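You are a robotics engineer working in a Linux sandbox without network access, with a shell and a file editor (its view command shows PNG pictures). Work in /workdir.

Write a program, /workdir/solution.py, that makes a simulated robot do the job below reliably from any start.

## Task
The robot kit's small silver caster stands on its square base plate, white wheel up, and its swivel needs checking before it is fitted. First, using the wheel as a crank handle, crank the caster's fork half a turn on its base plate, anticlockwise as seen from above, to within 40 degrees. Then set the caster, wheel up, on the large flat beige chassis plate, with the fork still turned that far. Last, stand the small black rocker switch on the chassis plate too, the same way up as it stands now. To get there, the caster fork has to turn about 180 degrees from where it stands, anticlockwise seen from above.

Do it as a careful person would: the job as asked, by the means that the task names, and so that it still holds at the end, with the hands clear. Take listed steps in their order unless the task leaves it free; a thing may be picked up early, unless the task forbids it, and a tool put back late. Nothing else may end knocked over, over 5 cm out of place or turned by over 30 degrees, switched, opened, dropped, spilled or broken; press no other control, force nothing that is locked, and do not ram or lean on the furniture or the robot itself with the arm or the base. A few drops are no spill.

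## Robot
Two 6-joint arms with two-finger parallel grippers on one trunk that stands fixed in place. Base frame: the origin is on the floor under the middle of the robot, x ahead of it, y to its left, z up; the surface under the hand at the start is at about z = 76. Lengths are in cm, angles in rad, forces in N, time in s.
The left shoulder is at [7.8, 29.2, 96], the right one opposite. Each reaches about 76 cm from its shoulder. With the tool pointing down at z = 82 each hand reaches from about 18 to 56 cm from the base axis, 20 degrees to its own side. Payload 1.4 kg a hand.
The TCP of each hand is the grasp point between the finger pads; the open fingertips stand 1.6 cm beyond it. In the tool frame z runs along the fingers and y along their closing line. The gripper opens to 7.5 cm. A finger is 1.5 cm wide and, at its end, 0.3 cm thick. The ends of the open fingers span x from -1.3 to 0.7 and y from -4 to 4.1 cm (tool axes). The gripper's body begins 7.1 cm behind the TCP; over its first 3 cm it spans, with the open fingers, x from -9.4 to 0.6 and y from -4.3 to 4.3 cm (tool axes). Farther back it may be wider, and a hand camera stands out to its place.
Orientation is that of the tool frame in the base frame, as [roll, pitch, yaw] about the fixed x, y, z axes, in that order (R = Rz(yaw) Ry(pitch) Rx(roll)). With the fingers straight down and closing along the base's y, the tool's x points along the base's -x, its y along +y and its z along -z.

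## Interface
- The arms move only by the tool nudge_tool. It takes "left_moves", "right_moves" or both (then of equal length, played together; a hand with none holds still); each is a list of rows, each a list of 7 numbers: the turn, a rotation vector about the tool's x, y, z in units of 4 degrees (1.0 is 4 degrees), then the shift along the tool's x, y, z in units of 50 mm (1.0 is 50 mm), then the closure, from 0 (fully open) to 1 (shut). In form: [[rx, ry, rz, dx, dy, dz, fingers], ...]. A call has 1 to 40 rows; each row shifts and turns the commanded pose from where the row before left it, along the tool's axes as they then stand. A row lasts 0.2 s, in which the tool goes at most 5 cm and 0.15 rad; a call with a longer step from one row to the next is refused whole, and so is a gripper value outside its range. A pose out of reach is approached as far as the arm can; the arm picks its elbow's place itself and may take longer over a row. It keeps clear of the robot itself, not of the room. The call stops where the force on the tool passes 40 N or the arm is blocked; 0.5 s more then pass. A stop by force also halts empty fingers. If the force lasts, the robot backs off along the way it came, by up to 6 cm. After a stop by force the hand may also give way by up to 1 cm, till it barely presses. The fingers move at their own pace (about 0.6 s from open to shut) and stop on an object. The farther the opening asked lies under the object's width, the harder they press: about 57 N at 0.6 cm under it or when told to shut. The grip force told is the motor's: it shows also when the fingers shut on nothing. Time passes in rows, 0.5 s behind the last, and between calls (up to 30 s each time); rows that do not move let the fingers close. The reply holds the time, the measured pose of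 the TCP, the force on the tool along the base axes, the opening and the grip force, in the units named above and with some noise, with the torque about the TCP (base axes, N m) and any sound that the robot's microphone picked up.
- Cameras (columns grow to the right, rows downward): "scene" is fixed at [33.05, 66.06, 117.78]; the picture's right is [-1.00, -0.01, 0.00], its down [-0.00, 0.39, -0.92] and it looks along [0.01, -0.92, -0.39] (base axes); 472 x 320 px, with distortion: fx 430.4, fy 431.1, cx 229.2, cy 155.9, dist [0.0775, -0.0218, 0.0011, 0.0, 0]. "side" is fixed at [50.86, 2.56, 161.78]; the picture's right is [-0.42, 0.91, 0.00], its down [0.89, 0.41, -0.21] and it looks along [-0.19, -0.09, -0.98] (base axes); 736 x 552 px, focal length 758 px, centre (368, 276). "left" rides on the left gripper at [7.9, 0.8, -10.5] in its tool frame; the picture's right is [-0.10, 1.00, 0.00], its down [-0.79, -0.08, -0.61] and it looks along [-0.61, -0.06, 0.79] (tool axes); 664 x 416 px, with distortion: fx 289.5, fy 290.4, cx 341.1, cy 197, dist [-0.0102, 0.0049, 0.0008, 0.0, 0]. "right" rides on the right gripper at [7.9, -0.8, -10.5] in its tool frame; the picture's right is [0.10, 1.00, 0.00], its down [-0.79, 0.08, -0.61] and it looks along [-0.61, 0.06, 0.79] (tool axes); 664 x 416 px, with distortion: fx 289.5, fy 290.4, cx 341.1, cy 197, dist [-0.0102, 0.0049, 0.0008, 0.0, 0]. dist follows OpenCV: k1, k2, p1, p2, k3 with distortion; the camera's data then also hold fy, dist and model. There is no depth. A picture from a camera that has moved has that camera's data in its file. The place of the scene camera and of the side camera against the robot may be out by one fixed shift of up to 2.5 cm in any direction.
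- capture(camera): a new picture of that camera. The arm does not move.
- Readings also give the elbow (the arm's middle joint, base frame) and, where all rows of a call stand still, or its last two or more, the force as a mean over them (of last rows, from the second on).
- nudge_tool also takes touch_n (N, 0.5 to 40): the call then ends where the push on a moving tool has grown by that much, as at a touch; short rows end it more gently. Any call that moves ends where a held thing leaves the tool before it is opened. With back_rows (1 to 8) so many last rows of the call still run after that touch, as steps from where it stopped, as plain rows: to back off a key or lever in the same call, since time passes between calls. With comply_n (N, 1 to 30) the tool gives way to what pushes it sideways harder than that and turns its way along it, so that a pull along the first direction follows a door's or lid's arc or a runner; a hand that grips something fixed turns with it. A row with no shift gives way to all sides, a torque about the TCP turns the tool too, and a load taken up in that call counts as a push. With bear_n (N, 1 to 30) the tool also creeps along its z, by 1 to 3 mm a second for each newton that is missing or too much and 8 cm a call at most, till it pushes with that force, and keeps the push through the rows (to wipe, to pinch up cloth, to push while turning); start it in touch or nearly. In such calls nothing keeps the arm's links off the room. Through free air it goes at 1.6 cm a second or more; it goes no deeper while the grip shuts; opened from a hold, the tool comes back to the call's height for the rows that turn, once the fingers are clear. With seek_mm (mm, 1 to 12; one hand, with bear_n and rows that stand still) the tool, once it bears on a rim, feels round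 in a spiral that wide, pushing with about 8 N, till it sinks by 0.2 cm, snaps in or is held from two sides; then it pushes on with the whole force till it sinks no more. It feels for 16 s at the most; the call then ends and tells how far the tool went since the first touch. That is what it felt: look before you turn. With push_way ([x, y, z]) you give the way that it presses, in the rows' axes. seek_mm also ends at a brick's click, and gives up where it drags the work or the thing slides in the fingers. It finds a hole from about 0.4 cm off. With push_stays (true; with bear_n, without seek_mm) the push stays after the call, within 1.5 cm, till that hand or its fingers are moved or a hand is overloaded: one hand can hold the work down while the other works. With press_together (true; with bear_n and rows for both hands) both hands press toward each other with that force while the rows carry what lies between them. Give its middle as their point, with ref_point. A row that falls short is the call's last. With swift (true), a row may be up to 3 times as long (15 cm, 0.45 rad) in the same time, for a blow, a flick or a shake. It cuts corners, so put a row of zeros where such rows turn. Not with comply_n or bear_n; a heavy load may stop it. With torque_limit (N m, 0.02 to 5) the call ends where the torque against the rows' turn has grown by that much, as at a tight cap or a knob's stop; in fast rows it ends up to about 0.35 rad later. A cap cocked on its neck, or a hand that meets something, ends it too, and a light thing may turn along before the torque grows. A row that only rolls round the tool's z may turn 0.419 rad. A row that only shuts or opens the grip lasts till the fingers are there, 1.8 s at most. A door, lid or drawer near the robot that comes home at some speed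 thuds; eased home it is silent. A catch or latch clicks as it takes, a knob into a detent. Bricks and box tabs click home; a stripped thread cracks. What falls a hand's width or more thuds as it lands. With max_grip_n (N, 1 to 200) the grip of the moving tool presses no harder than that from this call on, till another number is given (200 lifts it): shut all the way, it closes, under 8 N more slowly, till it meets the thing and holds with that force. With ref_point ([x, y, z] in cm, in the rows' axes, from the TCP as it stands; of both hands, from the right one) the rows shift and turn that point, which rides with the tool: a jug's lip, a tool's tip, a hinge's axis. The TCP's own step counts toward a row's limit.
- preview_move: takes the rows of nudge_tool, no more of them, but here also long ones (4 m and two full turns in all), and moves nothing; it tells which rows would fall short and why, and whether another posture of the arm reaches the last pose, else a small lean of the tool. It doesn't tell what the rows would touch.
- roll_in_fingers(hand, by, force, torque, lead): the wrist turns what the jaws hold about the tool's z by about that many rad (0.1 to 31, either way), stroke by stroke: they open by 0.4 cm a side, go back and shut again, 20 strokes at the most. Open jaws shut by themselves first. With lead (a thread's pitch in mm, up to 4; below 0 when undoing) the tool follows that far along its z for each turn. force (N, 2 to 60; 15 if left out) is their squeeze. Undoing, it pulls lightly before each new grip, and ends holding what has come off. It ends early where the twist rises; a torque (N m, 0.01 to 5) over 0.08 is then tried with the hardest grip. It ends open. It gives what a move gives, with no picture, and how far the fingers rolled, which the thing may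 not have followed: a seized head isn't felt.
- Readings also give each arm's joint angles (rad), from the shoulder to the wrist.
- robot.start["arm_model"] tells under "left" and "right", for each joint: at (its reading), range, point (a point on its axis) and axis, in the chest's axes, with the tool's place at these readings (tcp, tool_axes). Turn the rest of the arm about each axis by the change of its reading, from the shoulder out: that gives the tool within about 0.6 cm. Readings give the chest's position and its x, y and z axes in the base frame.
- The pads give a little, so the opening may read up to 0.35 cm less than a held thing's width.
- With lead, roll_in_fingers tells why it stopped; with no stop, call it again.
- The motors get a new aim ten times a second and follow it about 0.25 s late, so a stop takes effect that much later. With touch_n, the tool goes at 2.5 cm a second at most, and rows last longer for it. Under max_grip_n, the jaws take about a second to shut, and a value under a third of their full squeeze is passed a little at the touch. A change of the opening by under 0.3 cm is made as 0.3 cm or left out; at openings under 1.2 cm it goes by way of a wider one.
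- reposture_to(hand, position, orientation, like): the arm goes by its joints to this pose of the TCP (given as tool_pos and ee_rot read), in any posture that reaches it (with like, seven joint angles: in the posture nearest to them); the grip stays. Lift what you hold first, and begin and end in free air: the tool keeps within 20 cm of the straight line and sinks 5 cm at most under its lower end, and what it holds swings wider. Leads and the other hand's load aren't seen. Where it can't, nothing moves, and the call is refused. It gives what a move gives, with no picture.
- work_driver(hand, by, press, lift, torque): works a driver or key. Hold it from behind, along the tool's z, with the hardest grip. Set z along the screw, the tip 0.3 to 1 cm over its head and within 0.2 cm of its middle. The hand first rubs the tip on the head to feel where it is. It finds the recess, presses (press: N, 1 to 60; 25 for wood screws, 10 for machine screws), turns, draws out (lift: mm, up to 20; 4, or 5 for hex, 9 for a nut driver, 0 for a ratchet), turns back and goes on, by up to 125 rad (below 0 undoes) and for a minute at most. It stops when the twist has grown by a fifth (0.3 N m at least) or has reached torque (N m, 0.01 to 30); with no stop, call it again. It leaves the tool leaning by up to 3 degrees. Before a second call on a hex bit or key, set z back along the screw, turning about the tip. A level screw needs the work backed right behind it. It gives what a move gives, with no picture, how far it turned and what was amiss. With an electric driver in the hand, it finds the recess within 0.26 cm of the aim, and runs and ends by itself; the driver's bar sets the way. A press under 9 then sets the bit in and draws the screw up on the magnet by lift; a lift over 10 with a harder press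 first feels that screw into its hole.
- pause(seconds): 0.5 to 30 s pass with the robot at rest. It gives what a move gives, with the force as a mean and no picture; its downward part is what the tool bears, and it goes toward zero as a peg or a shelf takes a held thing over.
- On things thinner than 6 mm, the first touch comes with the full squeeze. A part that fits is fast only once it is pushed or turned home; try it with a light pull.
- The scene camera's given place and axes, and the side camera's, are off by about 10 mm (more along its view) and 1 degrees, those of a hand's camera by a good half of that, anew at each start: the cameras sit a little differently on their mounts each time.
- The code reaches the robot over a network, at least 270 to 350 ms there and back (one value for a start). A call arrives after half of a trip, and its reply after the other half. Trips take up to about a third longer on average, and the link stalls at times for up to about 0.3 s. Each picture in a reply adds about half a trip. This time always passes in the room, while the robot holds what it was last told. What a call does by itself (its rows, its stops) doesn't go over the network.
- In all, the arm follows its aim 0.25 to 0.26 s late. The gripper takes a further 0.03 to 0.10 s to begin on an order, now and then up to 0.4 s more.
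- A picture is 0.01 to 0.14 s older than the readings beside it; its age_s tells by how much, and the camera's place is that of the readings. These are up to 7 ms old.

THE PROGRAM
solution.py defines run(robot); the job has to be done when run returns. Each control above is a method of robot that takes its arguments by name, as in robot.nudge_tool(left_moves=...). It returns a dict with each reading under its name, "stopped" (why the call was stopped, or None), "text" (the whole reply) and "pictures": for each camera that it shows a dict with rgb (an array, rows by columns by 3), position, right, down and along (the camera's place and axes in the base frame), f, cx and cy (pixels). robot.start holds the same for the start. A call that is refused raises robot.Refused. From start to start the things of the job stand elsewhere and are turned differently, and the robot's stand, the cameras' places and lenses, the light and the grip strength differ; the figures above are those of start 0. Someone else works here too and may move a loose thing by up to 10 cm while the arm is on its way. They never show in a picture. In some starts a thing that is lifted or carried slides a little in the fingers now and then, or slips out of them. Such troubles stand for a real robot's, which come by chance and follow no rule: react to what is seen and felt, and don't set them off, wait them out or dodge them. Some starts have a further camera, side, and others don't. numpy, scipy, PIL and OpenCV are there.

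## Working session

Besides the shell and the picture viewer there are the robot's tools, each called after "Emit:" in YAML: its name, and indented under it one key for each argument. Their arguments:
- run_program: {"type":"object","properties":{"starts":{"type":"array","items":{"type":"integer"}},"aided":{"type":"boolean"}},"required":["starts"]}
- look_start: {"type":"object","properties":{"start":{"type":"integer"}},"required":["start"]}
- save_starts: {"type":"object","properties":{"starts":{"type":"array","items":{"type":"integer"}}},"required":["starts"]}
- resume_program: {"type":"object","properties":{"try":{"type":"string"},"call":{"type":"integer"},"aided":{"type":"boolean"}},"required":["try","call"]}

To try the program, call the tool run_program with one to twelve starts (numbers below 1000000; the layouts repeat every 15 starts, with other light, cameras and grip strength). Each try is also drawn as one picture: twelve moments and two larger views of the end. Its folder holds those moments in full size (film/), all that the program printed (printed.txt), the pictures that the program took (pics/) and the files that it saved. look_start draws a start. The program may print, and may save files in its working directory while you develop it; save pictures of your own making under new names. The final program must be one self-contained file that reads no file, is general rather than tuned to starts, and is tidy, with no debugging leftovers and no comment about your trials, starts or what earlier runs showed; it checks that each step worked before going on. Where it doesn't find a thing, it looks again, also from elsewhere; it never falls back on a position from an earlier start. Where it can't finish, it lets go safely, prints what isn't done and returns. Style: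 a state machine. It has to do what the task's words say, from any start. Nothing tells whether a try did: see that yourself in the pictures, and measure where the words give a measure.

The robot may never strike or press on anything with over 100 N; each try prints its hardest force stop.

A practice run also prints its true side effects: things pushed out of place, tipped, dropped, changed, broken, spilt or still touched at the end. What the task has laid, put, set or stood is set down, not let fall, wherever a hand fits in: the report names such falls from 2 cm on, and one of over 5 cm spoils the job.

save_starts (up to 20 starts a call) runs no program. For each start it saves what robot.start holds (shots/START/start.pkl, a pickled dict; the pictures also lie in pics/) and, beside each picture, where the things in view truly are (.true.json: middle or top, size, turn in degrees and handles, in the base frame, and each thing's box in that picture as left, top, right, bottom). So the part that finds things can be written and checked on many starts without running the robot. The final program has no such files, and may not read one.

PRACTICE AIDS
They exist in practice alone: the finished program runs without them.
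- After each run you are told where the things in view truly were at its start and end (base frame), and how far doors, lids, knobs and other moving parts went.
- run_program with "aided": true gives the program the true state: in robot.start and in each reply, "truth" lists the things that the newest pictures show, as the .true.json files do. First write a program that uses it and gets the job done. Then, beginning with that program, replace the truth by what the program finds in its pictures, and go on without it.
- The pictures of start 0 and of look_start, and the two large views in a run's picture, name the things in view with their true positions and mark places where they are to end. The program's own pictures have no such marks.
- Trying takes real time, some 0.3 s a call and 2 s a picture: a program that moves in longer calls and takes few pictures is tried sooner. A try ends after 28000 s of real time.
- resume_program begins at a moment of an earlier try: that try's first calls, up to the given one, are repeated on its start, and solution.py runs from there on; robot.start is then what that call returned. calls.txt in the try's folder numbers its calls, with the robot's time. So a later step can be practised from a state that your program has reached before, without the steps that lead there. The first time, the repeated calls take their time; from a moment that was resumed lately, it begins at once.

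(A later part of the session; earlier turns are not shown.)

View /workdir/v/a.png

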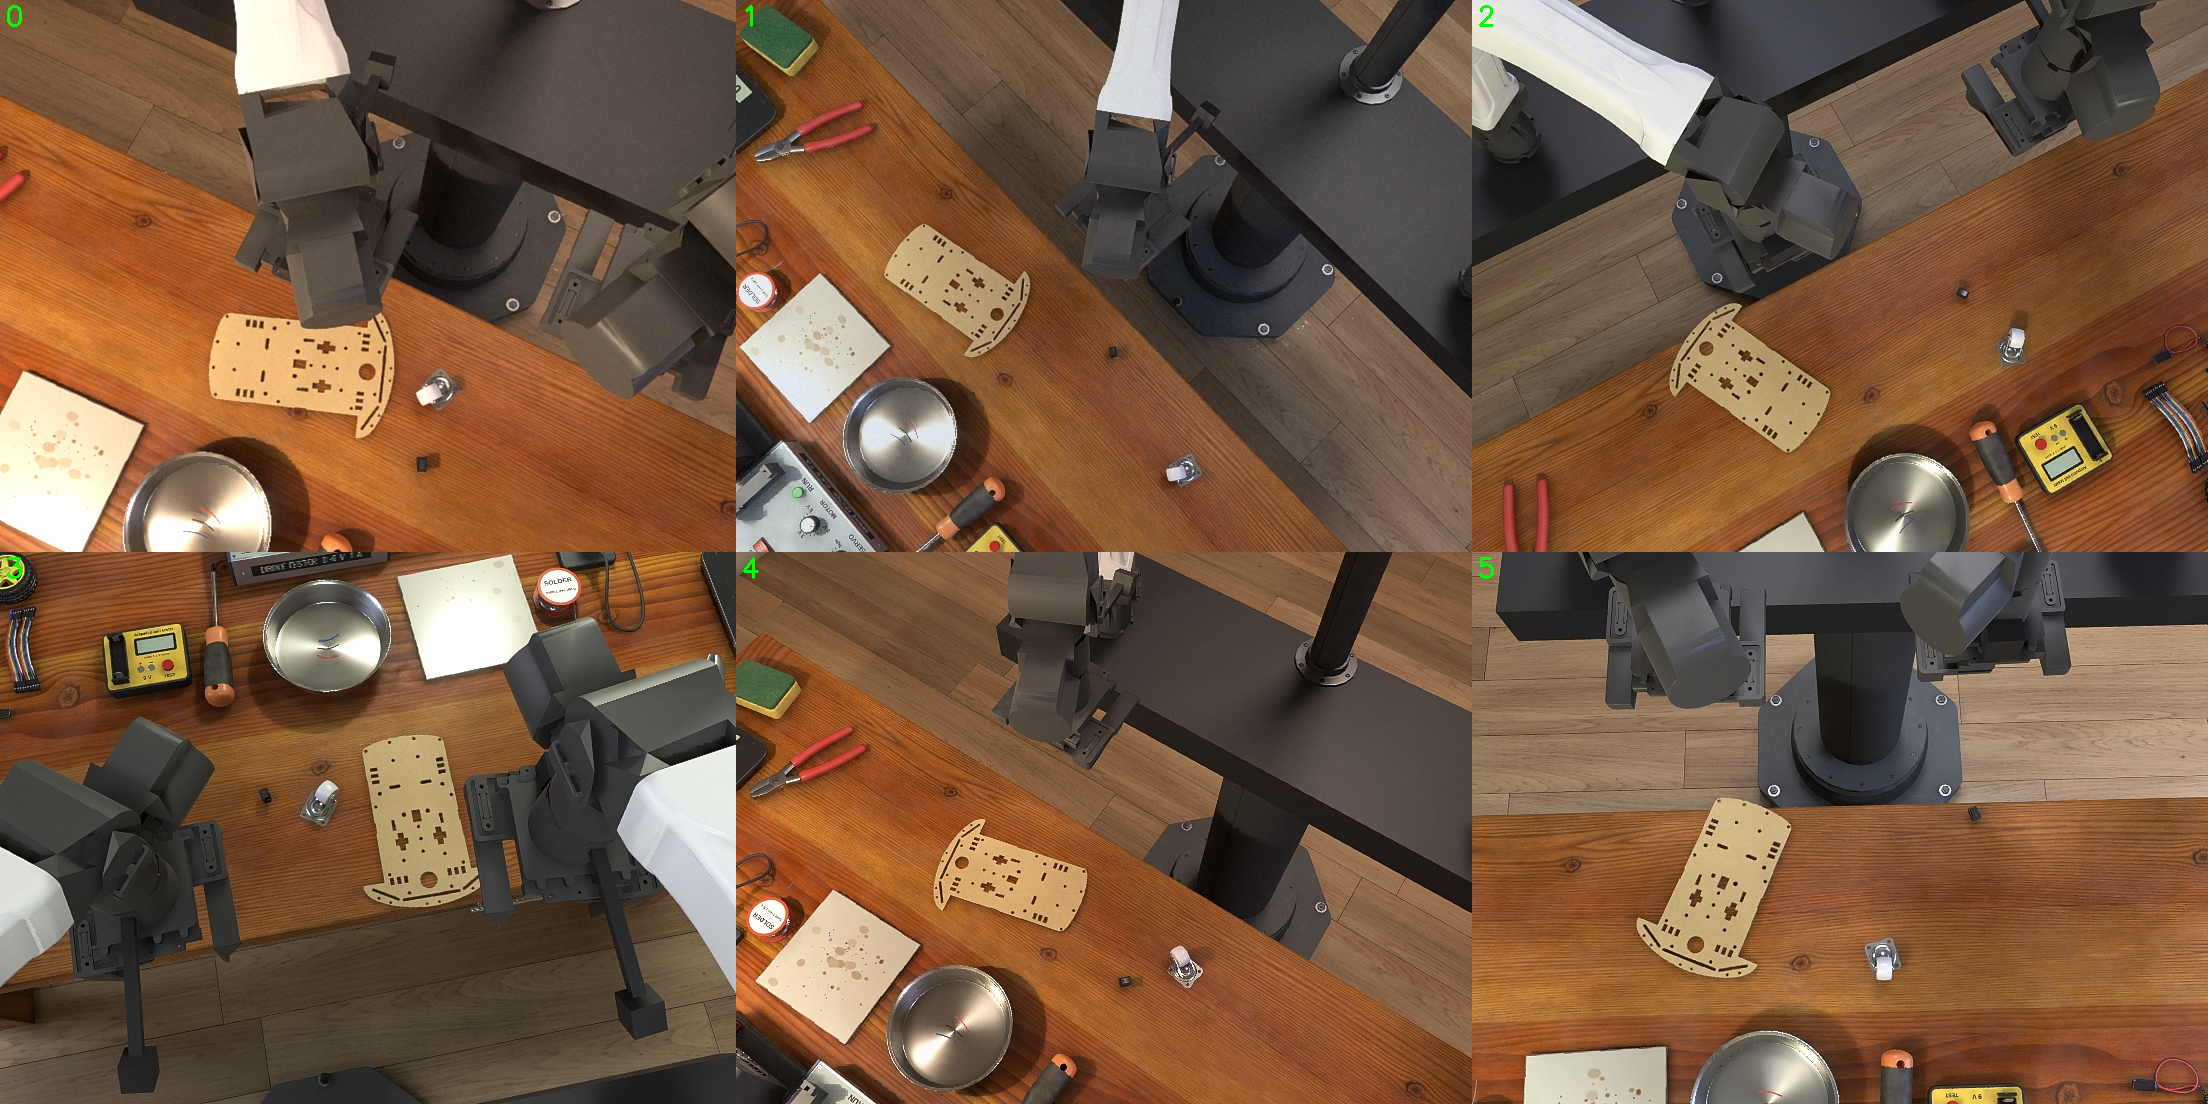

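View /workdir/v/c.png

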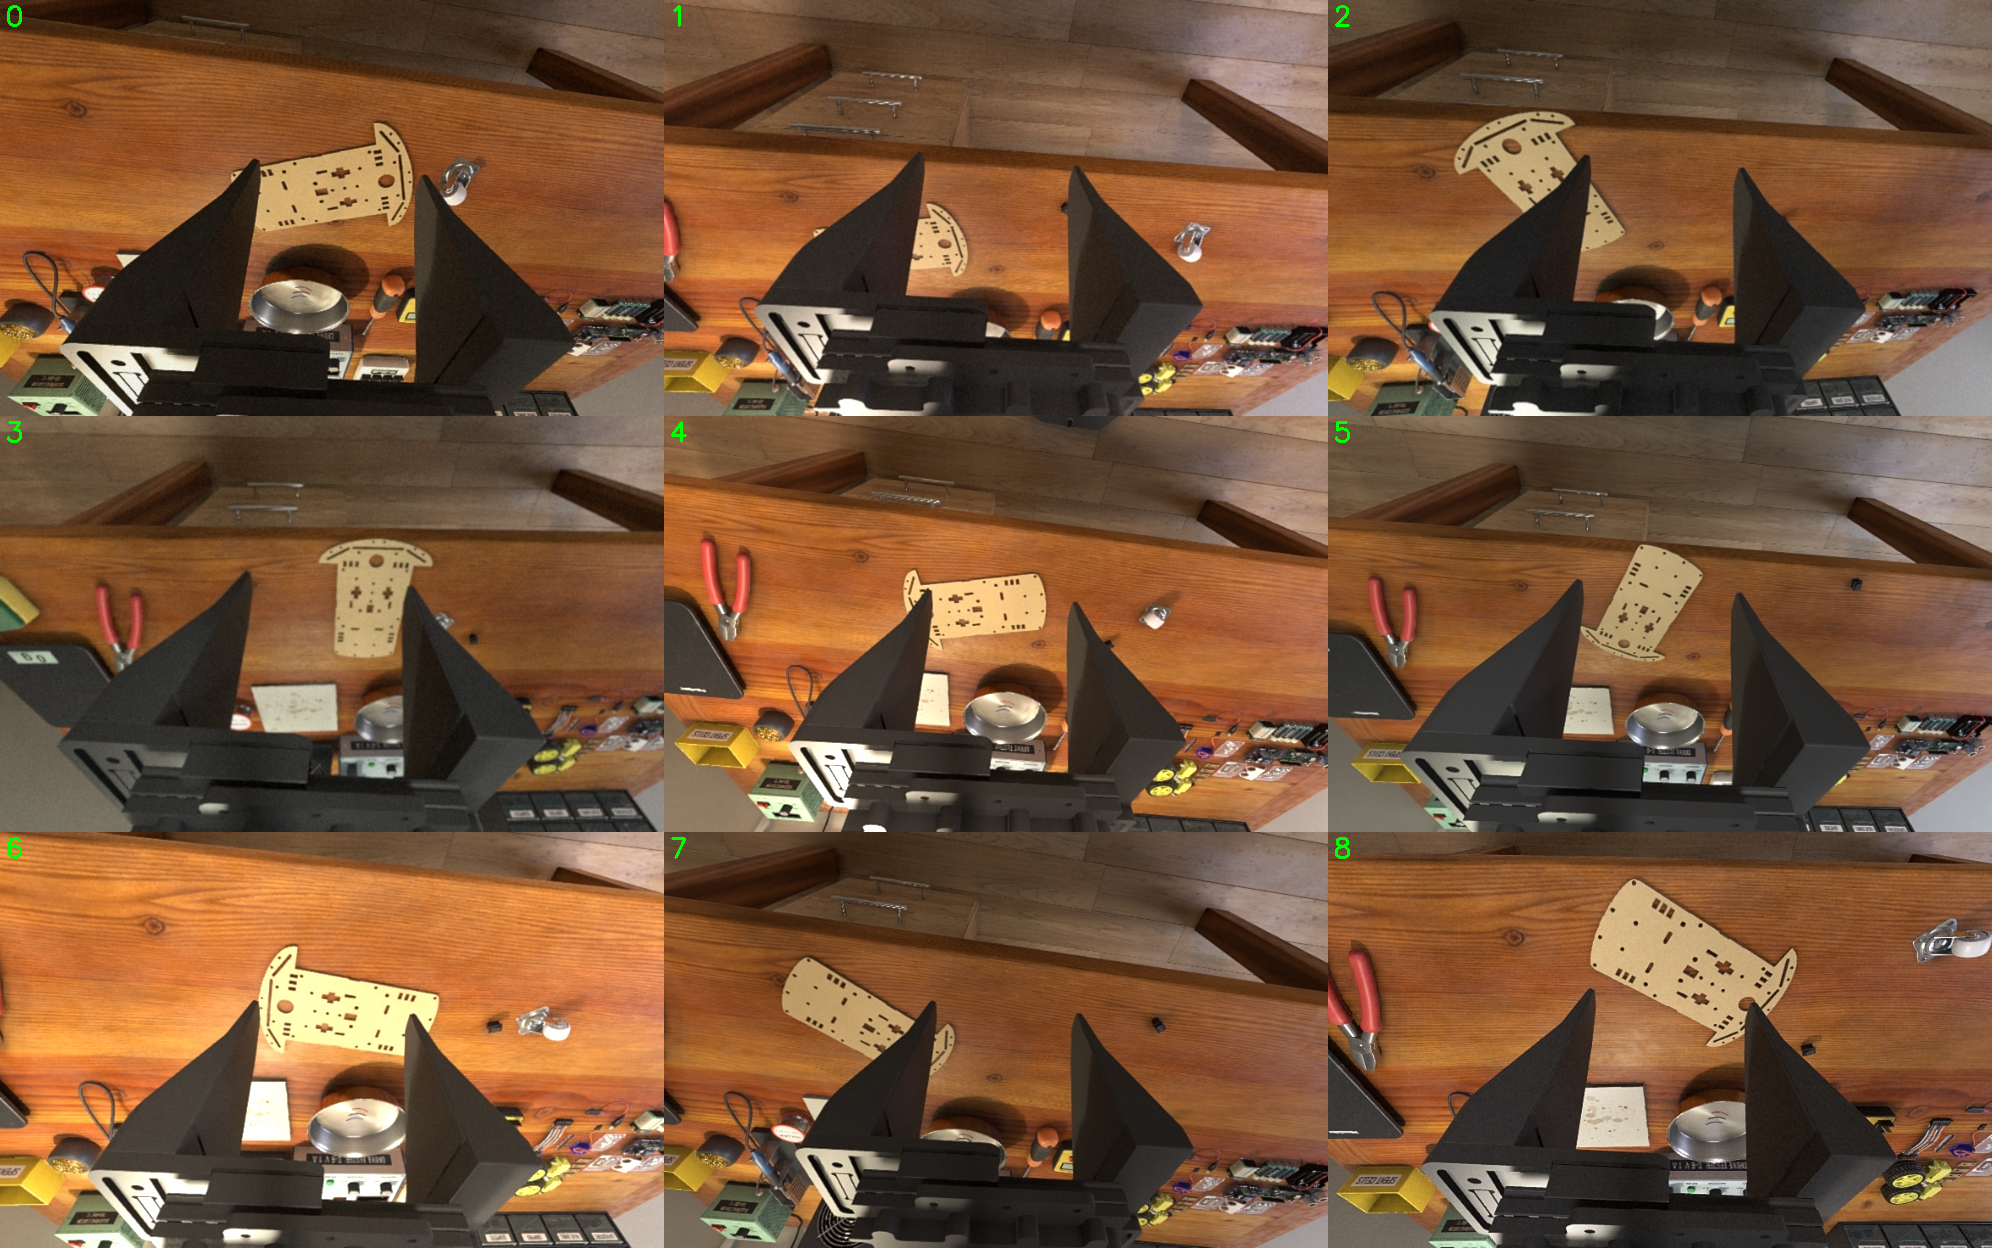

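View /workdir/v/d.png

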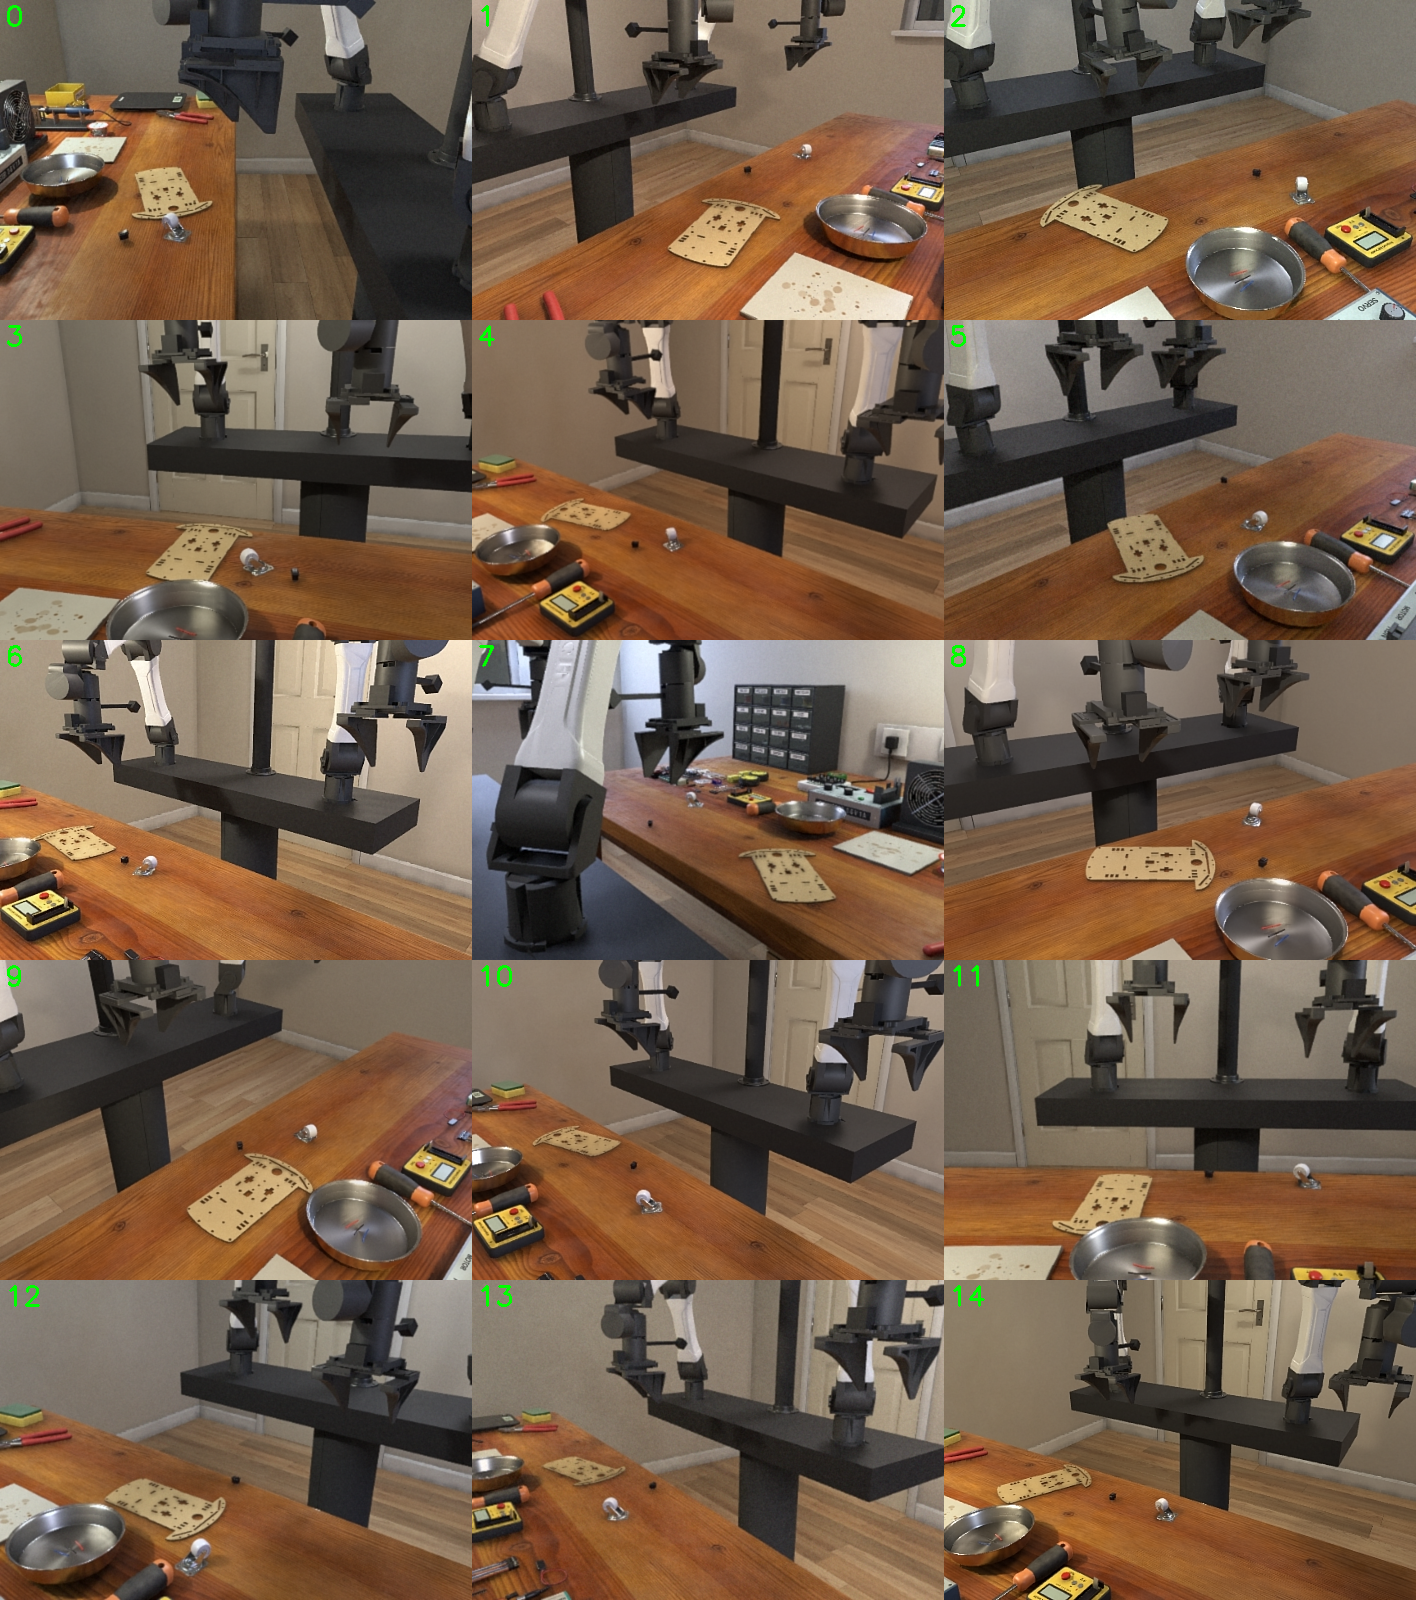

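```bash
cd /workdir; cat > solution.py <<'E'
import numpy as np, pickle, cv2
from scipy.spatial.transform import Rotation as Rot
def pose(r,h): return np.array(r[h+'_tool_pos'],float), Rot.from_euler('xyz',r[h+'_ee_rot']).as_matrix()
def down(yaw,pitch=0):
    return Rot.from_euler('z',yaw).as_matrix()@np.diag([-1.,1,-1])@Rot.from_euler('y',pitch).as_matrix()
def rows_to(p0,R0,p1,R1,g,step=3.,ang=.12):
    rv=Rot.from_matrix(R0.T@R1).as_rotvec()
    n=max(1,int(np.ceil(max(np.linalg.norm(p1-p0)/step,np.linalg.norm(rv)/ang))))
    rows=[];R=R0
    for i in range(n):
        d=R.T@(p1-p0)/n
        rows.append([*(np.degrees(rv/n)/4),*(d/5),g])
        R=R@Rot.from_rotvec(rv/n).as_matrix()
    return [[float(x) for x in r] for r in rows]
def run(robot):
    r=robot.start; log=[r]
    T={t['name']:t for t in r['truth']}
    c=np.array(T['caster']['centre']); s=np.array(T['rocker switch']['centre'])
    h='left'
    def go(p1,R1,g=0):
        nonlocal r
        p,R=pose(r,h)
        r=robot.nudge_tool(**{h+'_moves':rows_to(p,R,np.array(p1,float),R1,g)})
        q,Q=pose(r,h)
        print('go',np.round(p1,2),'err',np.round(q-p1,2),np.round(np.degrees(Rot.from_matrix(Q@R1.T).as_rotvec()),2),r[h+'_wrist_force'],r['stopped'],r['time'],list(r['pictures']))
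        log.append(r)
    r=robot.nudge_tool(right_moves=[[0,0,0,0,-.8,-.2,0]]*5)
    print(r['text']); print(list(r))
    go([c[0],c[1],90],down(0))
    for i in range(3):
        r=robot.nudge_tool(left_moves=[[0,0,0,0,0,0,0]]); print(r['left_tool_pos'],r['left_ee_rot'],r['left_wrist_force'],r['time'])
    go([c[0],c[1],83],down(0))
    go([c[0],c[1],82],down(-1.0))
    go([c[0],c[1],82],down(0.8))
    go([c[0],c[1],82],down(0,0.6))
    go([s[0],s[1],82],down(0,0))
    go([s[0],s[1],79.8],down(0,0))
    go([s[0],s[1],79.8],down(1,0))
    go([s[0],s[1],85],down(0,0),1)
    r=robot.capture(camera='side'); print(r['text'],list(r)); log.append(r)
    r=robot.preview_move(left_moves=[[0,0,50,0,0,0,0]]); print(r)
    pickle.dump(log,open('log.pkl','wb'))
E
```

```text
(no output)
```

Emit:
run_program:
  starts: [0]
  aided: true

```text
start 0: the program ran to its end; ended at 28 s after 15 calls; force stops 0; side effects: none; picture: runs/002_start0/film.png
truly, at the start (base frame, cm): caster fork middle [41.4, 8.0, 76.7], turned to -0.0 degrees (shut 0.0, open 360.0); caster middle [41.3, 8.1, 76.1], turned -110.0 degrees; chassis plate middle [45.4, -6.9, 76.1], turned -71.0 degrees; rocker switch middle [49.5, 9.6, 76.7], turned 26.0 degrees; caster wheel middle [42.5, 7.2, 78.0], turned to 0.0 degrees (shut 0.0, open 360.0); rocker middle [49.5, 9.6, 77.5], turned to 11.0 degrees (shut 11.0, open -11.0); wire offcut middle [63.8, -8.2, 77.5], turned -104.0 degrees; wire offcut middle [65.0, -8.5, 77.5], turned -92.0 degrees; steel parts dish middle [65.0, -8.5, 78.1], turned -90.0 degrees; wire offcut middle [66.2, -8.8, 77.5], turned -80.0 degrees; test key middle [65.6, 10.6, 78.3], slid to -0.0 (shut 0.0, open 0.3); cross screwdriver middle [70.0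, 4.5, 77.5], turned -4.0 degrees; sprung contact middle [65.0, 16.2, 78.9], slid to 0.0 (shut 0.0, open 0.3); soldering tile middle [66.5, -26.5, 76.3], turned -88.0 degrees; cell tester middle [67.5, 13.2, 77.6], turned -90.0 degrees
truly, at the end (base frame, cm): caster fork middle [41.4, 8.0, 76.7], turned to -0.0 degrees (shut 0.0, open 360.0); caster middle [41.3, 8.1, 76.1], turned -110.0 degrees; chassis plate middle [45.4, -6.9, 76.1], turned -71.0 degrees; rocker switch middle [49.5, 9.6, 76.7], turned 26.0 degrees; rocker middle [49.5, 9.6, 77.5], turned to 11.0 degrees (shut 11.0, open -11.0); caster wheel middle [42.5, 7.2, 78.0], turned to 0.0 degrees (shut 0.0, open 360.0); test key middle [65.6, 10.6, 78.3], slid to -0.0 (shut 0.0, open 0.3); sprung contact middle [65.0, 16.2, 78.9], slid to 0.0 (shut 0.0, open 0.3); cell tester middle [67.5, 13.2, 77.6], turned -90.0 degrees; cross screwdriver middle [70.0, 4.5, 77.5], turned -4.0 degrees; wire offcut middle [63.8, -8.2, 77.5], turned -104.0 degrees; wire offcut middle [65.0, -8.5, 77.5], turned -92.0 degrees; steel parts dish middle [65.0, -8.5, 78.1], turned -90.0 degrees; wire offcut middle [66.2, -8.8, 77.5], turned -80.0 degrees; ribbon end middle [67.7, 27.2, 76.3], turned to -0.0 degrees (shut 0.0, open 75.0); ribbon end middle [67.8, 28.7, 76.3], turned to -0.0 degrees (shut 0.0, open 75.0)
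truly, parts that move: caster fork turns from 0 (shut) to 360 (open) degrees: -0 at the start, -0 to -0 on the way, -0 at the end; caster wheel turns from 0 (shut) to 360 (open) degrees: 0 at the start, 0 to 0 on the way, 0 at the end; rocker turns from 11 (shut) to -11 (open) degrees: 11 at the start, 11 to 11 on the way, 11 at the end; test key slides from 0 (shut) to 3 (open) mm: -0 at the start, -0 to -0 on the way, -0 at the end; sprung contact slides from 0 (shut) to 3 (open) mm: 0 at the start, 0 to 0 on the way, 0 at the end; ribbon end turns from 0 (shut) to 75 (open) degrees: -0 at the start, -0 to -0 on the way, -0 at the end; ribbon end turns from 0 (shut) to 75 (open) degrees: -0 at the start, -0 to -0 on the way, -0 at the end; ribbon end turns from 0 (shut) to 75 (open) degrees: -0 at the start, -0 to -0 on the way, -0 at the end
int 4 at its end (1 is at the shoulder); short by 0.2 cm and 3.299 rad; no clear posture reaches the last pose from here)', 'truth': [{'name': 'caster fork', 'centre': [41.4, 8.0, 76.7], 'moves': 'turns', 'axis': [0.0, 0.0, 1.0], 'pivot': [41.3, 8.1, 76.3], 'now': -0.0, 'shut_open': [0.0, 360.0]}, {'name': 'caster', 'centre': [41.3, 8.1, 76.1], 'size': [3.4, 3.7, 0.3], 'yaw': -110.0, 'tilt': 0, 'foot_top_z': [76.0, 76.3]}, {'name': 'chassis plate', 'centre': [45.4, -6.9, 76.1], 'size': [20.5, 14.6, 0.3], 'yaw': -71.0, 'tilt': 0, 'foot_top_z': [76.0, 76.3]}, {'name': 'rocker switch', 'centre': [49.5, 9.6, 76.7], 'size': [1.6, 1.1, 1.4], 'yaw': 26.0, 'tilt': 0, 'foot_top_z': [76.0, 77.4]}, {'name': 'rocker', 'centre': [49.5, 9.6, 77.5], 'moves': 'turns', 'axis': [-0.45, 0.9, 0.0], 'pivot': [49.5, 9.6, 77.4], 'now': 11.0, 'shut_open': [11.0, -11.0]}, {'name': 'caster wheel', 'centre': [42.5, 7.2, 78.0], 'moves': 'turns', 'axis': [-0.6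, -0.8, 0.0], 'pivot': [42.5, 7.2, 78.0], 'now': 0.0, 'shut_open': [0.0, 360.0]}, {'name': 'test key', 'centre': [65.6, 10.6, 78.3], 'moves': 'slides', 'axis': [0.0, 0.0, -1.0], 'now': -0.0, 'shut_open': [0.0, 0.3]}, {'name': 'sprung contact', 'centre': [65.0, 16.2, 78.9], 'moves': 'slides', 'axis': [-1.0, 0.0, 0.0], 'now': 0.0, 'shut_open': [0.0, 0.3]}, {'name': 'cell tester', 'centre': [67.5, 13.2, 77.6], 'size': [9.9, 8.1, 3.3], 'yaw': -90.0, 'tilt': 0, 'foot_top_z': [76.0, 79.3]}, {'name': 'cross screwdriver', 'centre': [70.0, 4.5, 77.5], 'size': [20.4, 3.4, 3.1], 'yaw': -4.0, 'tilt': 0, 'foot_top_z': [76.0, 79.1], 'handles': [[64.4, 4.9, 77.5]]}, {'name': 'wire offcut', 'centre': [63.8, -8.2, 77.5], 'size': [2.6, 0.2, 0.2], 'yaw': -104.0, 'tilt': 127, 'foot_top_z': [77.3, 77.7]}, {'name': 'wire offcut', 'centre': [65.0, -8.5, 77.5], 'size': [2.6, 0.2, 0.2], 'yaw': -92.0, 'tilt': 127, 'foot_top_z': [77.3, 77.7]}, {'name': 'steel parts dish', 'centre': [65.0, -8.5, 78.1], 'size': [15.0, 14.6, 4.2], 'yaw': -90.0, 'tilt': 0, 'foot_top_z': [76.0, 80.2]}, {'name': 'wire offcut', 'centre': [66.2, -8.8, 77.5], 'size': [2.6, 0.2, 0.2], 'yaw': -80.0, 'tilt': 127, 'foot_top_z': [77.3, 77.7]}, {'name': 'ribbon end', 'centre': [67.7, 27.2, 76.3], 'moves': 'turns', 'axis': [0.0, -1.0, 0.0], 'pivot': [69.7, 27.6, 76.4], 'now': -0.0, 'shut_open': [0.0, 75.0]}, {'name': 'ribbon end', 'centre': [67.8, 28.7, 76.3], 'moves': 'turns', 'axis': [0.0, -1.0, 0.0], 'pivot': [69.7, 29.0, 76.4], 'now': -0.0, 'shut_open': [0.0, 75.0]}], 'pictures': {}}
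```

```bash
cd /workdir; ls -R runs/002_start0 | head -80; cut -c1-900 runs/002_start0/printed.txt; cat runs/002_start0/calls.txt | cut -c1-200
```

```text
runs/002_start0:
calls.txt
film
film.png
log.pkl
pics
printed.txt
solution.py

runs/002_start0/film:
00_0s.png
01_0s.png
02_5s.png
03_5s.png
04_12s.png
05_12s.png
06_18s.png
07_18s.png
08_24s.png
09_24s.png
10_28s.png
11_28s.png

runs/002_start0/pics:
000_left.json
000_left.png
000_right.json
000_right.png
000_scene.json
000_scene.png
000_side.json
000_side.png
018_side.json
018_side.png
time: 1.8
left_tool_pos: [28.3, 17.76, 100.01]
left_ee_rot: [3.134, 0.0, 3.138]
left_wrist_force: [0.3, -0.6, -0.4]
left_wrist_torque: [0.01, -0.03, -0.03]
left_finger_gap: 7.5
left_gripper_force: 0.1
left_joint angles: [0.433, 0.086, 0.0, 1.656, 1.401, 1.578, 0.431]
left_elbow: [9.9, 28.2, 122.3]
right_tool_pos: [32.63, -27.39, 97.79]
right_ee_rot: [-3.128, -0.003, -3.141]
right_wrist_force: [1.6, 0.9, -0.9]
right_wrist_torque: [-0.04, -0.07, -0.05]
right_finger_gap: 7.5
right_gripper_force: 0.0
right_joint angles: [0.091, 0.154, 0.0, 1.669, 1.325, 1.585, 0.091]
right_elbow: [12.0, -29.42, 122.1]
right joints allow a turn about the tool's z of: [2.094, -2.269]
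chest position: [0.01, -0.0, 95.99]
chest axes: [[1.0, 0.0, 0.0], [0.0, 1.0, 0.0], [0.0, 0.0, 1.0]]
['stopped', 'text', 'time', 'left_tool_pos', 'left_ee_rot', 'left_wrist_force', 'left_wrist_torque', 'left_finger_gap', 'left_gripper_force', 'left_joint angles', 'left_elbow', 'right_tool_pos', 'right_ee_rot', 'right_wrist_force', 'right_wrist_torque', 'right_finger_gap', 'right_gripper_force', 'right_joint angles', 'right_elbow', "right joints allow a turn about the tool's z of", 'chest position', 'chest axes', 'truth', 'pictures']
go [41.3  8.1 90. ] err [0.06 0.32 0.27] [-0.09 -0.29 -0.32] [-6.9, 3.7, -0.6] None 4.0 []
[41.36, 8.38, 90.28] [-3.14, 0.005, 3.136] [-4.7, 3.4, -1.0] 5.2
[41.36, 8.38, 90.28] [-3.14, 0.005, 3.136] [-4.4, 3.7, -1.7] 6.4
[41.36, 8.37, 90.28] [-3.14, 0.007, 3.137] [-5.1, 3.2, -0.3] 7.6
go [41.3  8.1 83. ] err [ 0.25 -0.18  0.32] [-0.43 -0.69  0.09] [1.2, 0.3, 2.4] None 9.2 []
go [41.3  8.1 82. ] err [-0.28  0.04 -0.57] [0.49 1.04 0.49] [-4.1, 3.4, -0.7] None 12.0 []
go [41.3  8.1 82. ] err [-0.31 -0.18 -0.46] [ 0.14  0.55 -0.71] [7.1, -4.5, -1.6] None 16.0 []
go [41.3  8.1 82. ] err [-0.04 -0.01  0.53] [  4.69 -13.17  16.48] [0.2, -0.5, 0.8] None 18.3 []
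go [49.5  9.6 82. ] err [-0.19 -0.2  -0.52] [-0.38  0.8   0.21] [4.1, -2.5, 0.3] None 20.0 []
go [49.5  9.6 79.8] err [-0.19  0.05 -0.28] [ 0.09  0.4  -0.21] [-4.0, 1.3, -0.9] None 21.1 []
go [49.5  9.6 79.8] err [ 0.05  0.19 -0.24] [ 0.37  0.14 -0.6 ] [9.8, -5.4, -0.7] None 23.9 []
go [49.5  9.6 85. ] err [0.04 0.34 0.25] [-0.09 -0.29  1.18] [4.1, -1.9, -1.2] None 26.7 []
taken ['stopped', 'text', 'taken', 'truth', 'pictures']
{'stopped': None, 'text': 'left hand would fall short: row 1 (row 1: joint 4 at its end (1 is at the shoulder); short by 0.2 cm and 3.299 rad; no clear posture reaches the last pose from here)', 'left hand would fall short': 'row 1 (row 1: joint 4 at its end (1 is at the shoulder); short by 0.2 cm and 3.299 rad; no clear posture reaches the last pose from here)', 'truth': [{'name': 'caster fork', 'centre': [41.4, 8.0, 76.7], 'moves': 'turns', 'axis': [0.0, 0.0, 1.0], 'pivot': [41.3, 8.1, 76.3], 'now': -0.0, 'shut_open': [0.0, 360.0]}, {'name': 'caster', 'centre': [41.3, 8.1, 76.1], 'size': [3.4, 3.7, 0.3], 'yaw': -110.0, 'tilt': 0, 'foot_top_z': [76.0, 76.3]}, {'name': 'chassis plate', 'centre': [45.4, -6.9, 76.1], 'size': [20.5, 14.6, 0.3], 'yaw': -71.0, 'tilt': 0, 'foot_top_z': [76.0, 76.3]}, {'name': 'rocker switch', 'centre': [49.5, 9.6, 76.7], 'size': [1.6, 1.1, 1.4], 'yaw': 26.0, '
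1 1.8 s nudge_tool
2 4.0 s nudge_tool
3 5.2 s nudge_tool
4 6.4 s nudge_tool
5 7.6 s nudge_tool
6 9.2 s nudge_tool
7 12.0 s nudge_tool
8 16.0 s nudge_tool
9 18.3 s nudge_tool
10 20.0 s nudge_tool
11 21.1 s nudge_tool
12 23.9 s nudge_tool
13 26.7 s nudge_tool
14 27.1 s capture
15 27.7 s preview_move
```

View /workdir/runs/002_start0/film.png

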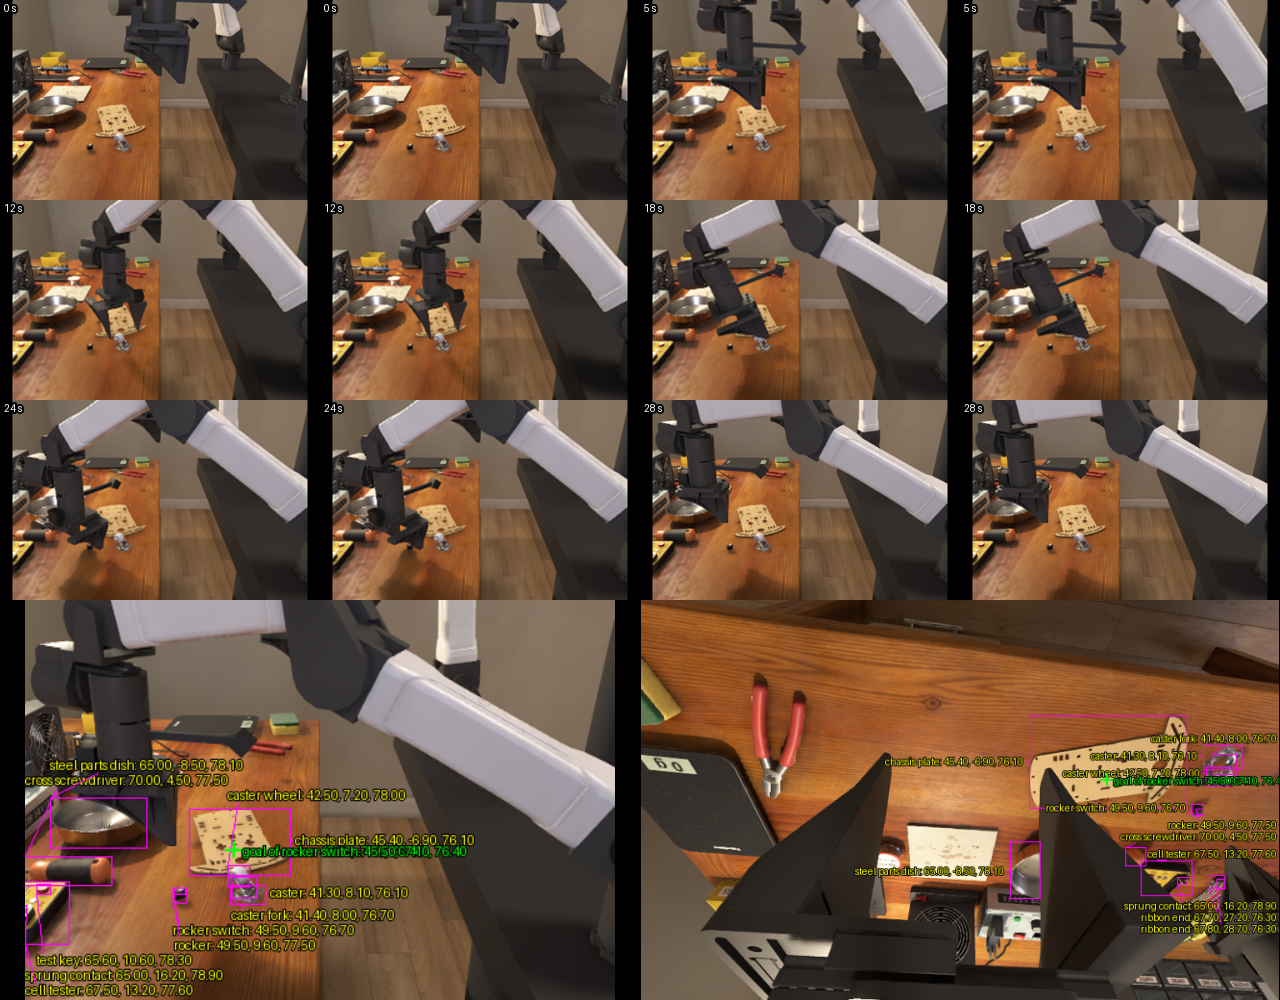

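```bash
cd /workdir; mkdir -p dev; cat > dev/xlib.py <<'E'
import numpy as np, pickle, cv2
from scipy.spatial.transform import Rotation as Rot
np.set_printoptions(precision=2,suppress=True,linewidth=200)
def pose(r,h): return np.array(r[h+'_tool_pos'],float), Rot.from_euler('xyz',r[h+'_ee_rot']).as_matrix()
def down(yaw,pitch=0):
    return Rot.from_euler('z',yaw).as_matrix()@np.diag([-1.,1,-1])@Rot.from_euler('y',pitch).as_matrix()
def rows_to(p0,R0,p1,R1,g,step=3.,ang=.12):
    rv=Rot.from_matrix(R0.T@R1).as_rotvec()
    n=max(1,int(np.ceil(max(np.linalg.norm(p1-p0)/step,np.linalg.norm(rv)/ang))))
    rows=[];R=R0
    for i in range(n):
        d=R.T@(p1-p0)/n
        rows.append([*(np.degrees(rv/n)/4),*(d/5),g])
        R=R@Rot.from_rotvec(rv/n).as_matrix()
    return [[float(x) for x in r] for r in rows]
class X:
    def __init__(s,robot):
        s.robot=robot; s.r=robot.start; s.log=[]; s.T={t['name']:t for t in robot.start.get('truth',[])}
    def nudge(s,h,rows,**k):
        s.r=s.robot.nudge_tool(**{h+'_moves':rows},**k); s.upd(s.r); return s.r
    def upd(s,r):
        for t in r.get('truth',[]): s.T[t['name']]=t
    def show(s,h,tag=''):
        r=s.r; p,R=pose(r,h)
        print(tag,'p',p,'tiltvec',np.degrees(R[:2,2]),'yaw %.1f'%np.degrees(np.arctan2(-R[1,0],-R[0,0])),'F',r[h+'_wrist_force'],'T',r[h+'_wrist_torque'],'gap',r[h+'_finger_gap'],r[h+'_gripper_force'],'stop',r['stopped'],'t',r['time'],'q6',r[h+'_joint angles'][6])
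    def go(s,h,p1,R1,g=0,step=3.,**k):
        p,R=pose(s.r,h)
        s.nudge(h,rows_to(p,R,np.array(p1,float),R1,g,step),**k)
        s.show(h,'go %s ->'%np.round(p1,2))
    def cap(s,c,tag=''):
        r=s.robot.capture(camera=c); s.upd(r)
        s.log.append(dict(tag=tag,cam=c,pic=r['pictures'][c],read={k:v for k,v in s.r.items() if k not in('pictures','truth','text')},truth=r.get('truth')))
        return r['pictures'][c]
    def truth(s):
        T=s.T
        print('   TRUTH caster',T['caster']['centre'],T['caster']['yaw'],'tilt',T['caster']['tilt'],'fork',T['caster fork']['now'],'wheel',T['caster wheel']['centre'],T['caster wheel']['now'])
    def save(s): pickle.dump(s.log,open('log.pkl','wb'))
E
cat > dev/e1.py <<'E'
def run(robot):
    x=X(robot); T=x.T
    c=np.array(T['caster']['centre']); s=np.array(T['rocker switch']['centre'])
    h='left'
    x.nudge('right',[[0,0,0,0,-.8,-.2,0]]*5)
    for p,R,g in [([c[0],c[1],90],down(0),0),([c[0],c[1],83],down(0),0),([c[0],c[1],81.5],down(-1.),0),([c[0],c[1],81.5],down(.8),0),([c[0]+2,c[1],81.5],down(0,-.6),0),
       ([s[0],s[1],82],down(0),0),([s[0],s[1],79.8],down(0),0),([s[0],s[1],79.8],down(1),0),([s[0],s[1],84],down(0),.7),([s[0],s[1],84],down(0),1)]:
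        x.go(h,p,R,g); x.cap(h)
    x.save()
E
cat dev/xlib.py dev/e1.py > solution.py
```

```text
(no output)
```

Emit:
run_program:
  starts: [0]
  aided: true

```text
start 0: the program ran to its end; ended at 32 s after 21 calls; force stops 0; side effects: none; picture: runs/003_start0/film.png
truly, at the start (base frame, cm): caster fork middle [41.4, 8.0, 76.7], turned to -0.0 degrees (shut 0.0, open 360.0); caster middle [41.3, 8.1, 76.1], turned -110.0 degrees; chassis plate middle [45.4, -6.9, 76.1], turned -71.0 degrees; rocker switch middle [49.5, 9.6, 76.7], turned 26.0 degrees; caster wheel middle [42.5, 7.2, 78.0], turned to 0.0 degrees (shut 0.0, open 360.0); rocker middle [49.5, 9.6, 77.5], turned to 11.0 degrees (shut 11.0, open -11.0); wire offcut middle [63.8, -8.2, 77.5], turned -104.0 degrees; wire offcut middle [65.0, -8.5, 77.5], turned -92.0 degrees; steel parts dish middle [65.0, -8.5, 78.1], turned -90.0 degrees; wire offcut middle [66.2, -8.8, 77.5], turned -80.0 degrees; test key middle [65.6, 10.6, 78.3], slid to -0.0 (shut 0.0, open 0.3); cross screwdriver middle [70.0, 4.5, 77.5], turned -4.0 degrees; sprung contact middle [65.0, 16.2, 78.9], slid to 0.0 (shut 0.0, open 0.3); soldering tile middle [66.5, -26.5, 76.3], turned -88.0 degrees; cell tester middle [67.5, 13.2, 77.6], turned -90.0 degrees
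truly, at the end (base frame, cm): caster fork middle [41.4, 8.0, 76.7], turned to -0.0 degrees (shut 0.0, open 360.0); caster middle [41.3, 8.1, 76.1], turned -110.0 degrees; chassis plate middle [45.4, -6.9, 76.1], turned -71.0 degrees; rocker switch middle [49.5, 9.6, 76.7], turned 26.0 degrees; rocker middle [49.5, 9.6, 77.5], turned to 11.0 degrees (shut 11.0, open -11.0); caster wheel middle [42.5, 7.2, 78.0], turned to 0.0 degrees (shut 0.0, open 360.0); test key middle [65.6, 10.6, 78.3], slid to -0.0 (shut 0.0, open 0.3); sprung contact middle [65.0, 16.2, 78.9], slid to 0.0 (shut 0.0, open 0.3); cell tester middle [67.5, 13.2, 77.6], turned -90.0 degrees; cross screwdriver middle [70.0, 4.5, 77.5], turned -4.0 degrees; wire offcut middle [63.8, -8.2, 77.5], turned -104.0 degrees; wire offcut middle [65.0, -8.5, 77.5], turned -92.0 degrees; steel parts dish middle [65.0, -8.5, 78.1], turned -90.0 degrees; wire offcut middle [66.2, -8.8, 77.5], turned -80.0 degrees; ribbon end middle [67.7, 27.2, 76.3], turned to -0.0 degrees (shut 0.0, open 75.0); battery clip middle [64.0, 31.2, 76.3], turned -95.0 degrees
truly, parts that move: caster fork turns from 0 (shut) to 360 (open) degrees: -0 at the start, -0 to -0 on the way, -0 at the end; caster wheel turns from 0 (shut) to 360 (open) degrees: 0 at the start, 0 to 0 on the way, 0 at the end; rocker turns from 11 (shut) to -11 (open) degrees: 11 at the start, 11 to 11 on the way, 11 at the end; test key slides from 0 (shut) to 3 (open) mm: -0 at the start, -0 to -0 on the way, -0 at the end; sprung contact slides from 0 (shut) to 3 (open) mm: 0 at the start, 0 to 0 on the way, 0 at the end; ribbon end turns from 0 (shut) to 75 (open) degrees: -0 at the start, -0 to -0 on the way, -0 at the end; servo dial turns from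 -120 (shut) to 120 (open) degrees: -120 at the start, -120 to -120 on the way, -120 at the end
go [41.3  8.1 90. ] -> p [41.33  8.46 90.31] tiltvec [ 0.29 -0.09] yaw -0.3 F [-8.9, 5.3, -1.8] T [-0.02, -0.03, -0.04] gap 7.5 0.1 stop None t 4.0 q6 0.492
go [41.3  8.1 83. ] -> p [41.54  7.9  83.25] tiltvec [ 0.57 -0.26] yaw 0.1 F [4.5, -1.6, -0.3] T [0.08, 0.06, -0.05] gap 7.5 0.3 stop None t 6.2 q6 0.508
go [41.3  8.1 81.5] -> p [41.14  8.06 81.17] tiltvec [-0.58  0.1 ] yaw -56.6 F [-1.5, 1.4, 0.6] T [0.07, -0.02, 0.05] gap 7.5 0.0 stop None t 9.5 q6 -0.391
go [41.3  8.1 81.5] -> p [40.94  7.92 80.84] tiltvec [-1.08  0.51] yaw 44.9 F [6.0, -3.2, -0.4] T [0.0, 0.07, -0.06] gap 7.5 0.1 stop None t 14.0 q6 1.246
go [43.3  8.1 81.5] -> p [43.5   8.21 81.59] tiltvec [32.54  0.19] yaw 1.0 F [3.3, -1.0, -1.9] T [-0.04, 0.06, 0.01] gap 7.5 0.1 stop None t 17.3 q6 0.531
go [49.5  9.6 82. ] -> p [49.36  9.58 82.75] tiltvec [0.4  0.32] yaw -0.3 F [-10.0, 4.1, 0.9] T [0.07, -0.03, -0.04] gap 7.5 0.0 stop None t 20.1 q6 0.401
go [49.5  9.6 79.8] -> p [49.83  9.35 80.1 ] tiltvec [ 1.37 -0.44] yaw -0.1 F [4.3, -1.6, 0.7] T [0.07, 0.02, 0.0] gap 7.5 0.1 stop None t 21.7 q6 0.403
go [49.5  9.6 79.8] -> p [49.09  9.74 78.61] tiltvec [-1.93  0.57] yaw 57.0 F [4.4, -2.1, -1.7] T [-0.04, 0.01, -0.05] gap 7.5 0.2 stop None t 25.1 q6 1.342
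go [49.5  9.6 84. ] -> p [49.73  9.92 84.9 ] tiltvec [ 0.69 -0.31] yaw 0.9 F [2.7, -0.9, 1.6] T [0.05, 0.05, 0.05] gap 2.23 0.0 stop None t 28.5 q6 0.41
go [49.5  9.6 84. ] -> p [49.54  9.6  83.9 ] tiltvec [ 0.11 -0.09] yaw 0.1 F [0.0, 0.9, 0.4] T [0.01, 0.04, 0.02] gap 0.0 40.2 stop None t 30.7 q6 0.405
```

```bash
cd /workdir; cat > dev/mlog.py <<'E'
import pickle,sys,cv2,numpy as np
log=pickle.load(open(sys.argv[1]+'/log.pkl','rb'))
idx=[int(a) for a in sys.argv[3:]] or range(len(log))
ims=[]
for i in idx:
    im=log[i]['pic']['rgb'][:,:,::-1].copy(); im=cv2.resize(im,(664,int(664*im.shape[0]/im.shape[1]))); im=cv2.copyMakeBorder(im,0,max(0,416-im.shape[0]),0,0,0)[:416]
    cv2.putText(im,str(i)+' '+log[i]['tag'],(5,25),0,0.7,(0,255,0),2); ims.append(im)
while len(ims)%3: ims.append(ims[0]*0)
cv2.imwrite(sys.argv[2],np.vstack([np.hstack(ims[i:i+3]) for i in range(0,len(ims),3)]))
E
python3 dev/mlog.py runs/003_start0 v/a.png 0 1 2 3 4 6 7 8 9
python3 - <<'E'
import pickle,cv2,numpy as np
log=pickle.load(open('/workdir/runs/003_start0/log.pkl','rb'))
ims=[]
for i,n in [(1,'caster'),(2,'caster'),(3,'caster'),(4,'caster'),(6,'rocker switch'),(7,'rocker switch')]:
    t=[t for t in log[i]['truth'] if t['name']==n][0]; p=log[i]['pic']
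    d=np.array(t['centre'])+[0,0,.7]-p['position']; u=int(p['cx']+p['f']*(d@p['right'])/(d@p['along'])); v=int(p['cy']+p['f']*(d@p['down'])/(d@p['along']))
    im=cv2.getRectSubPix(p['rgb'][:,:,::-1].copy(),(130,130),(u,v)); ims.append(cv2.resize(im,None,fx=5,fy=5,interpolation=cv2.INTER_CUBIC))
cv2.imwrite('/workdir/v/b.png',np.vstack([np.hstack(ims[:3]),np.hstack(ims[3:])]))
E
```

```text
(no output)
```

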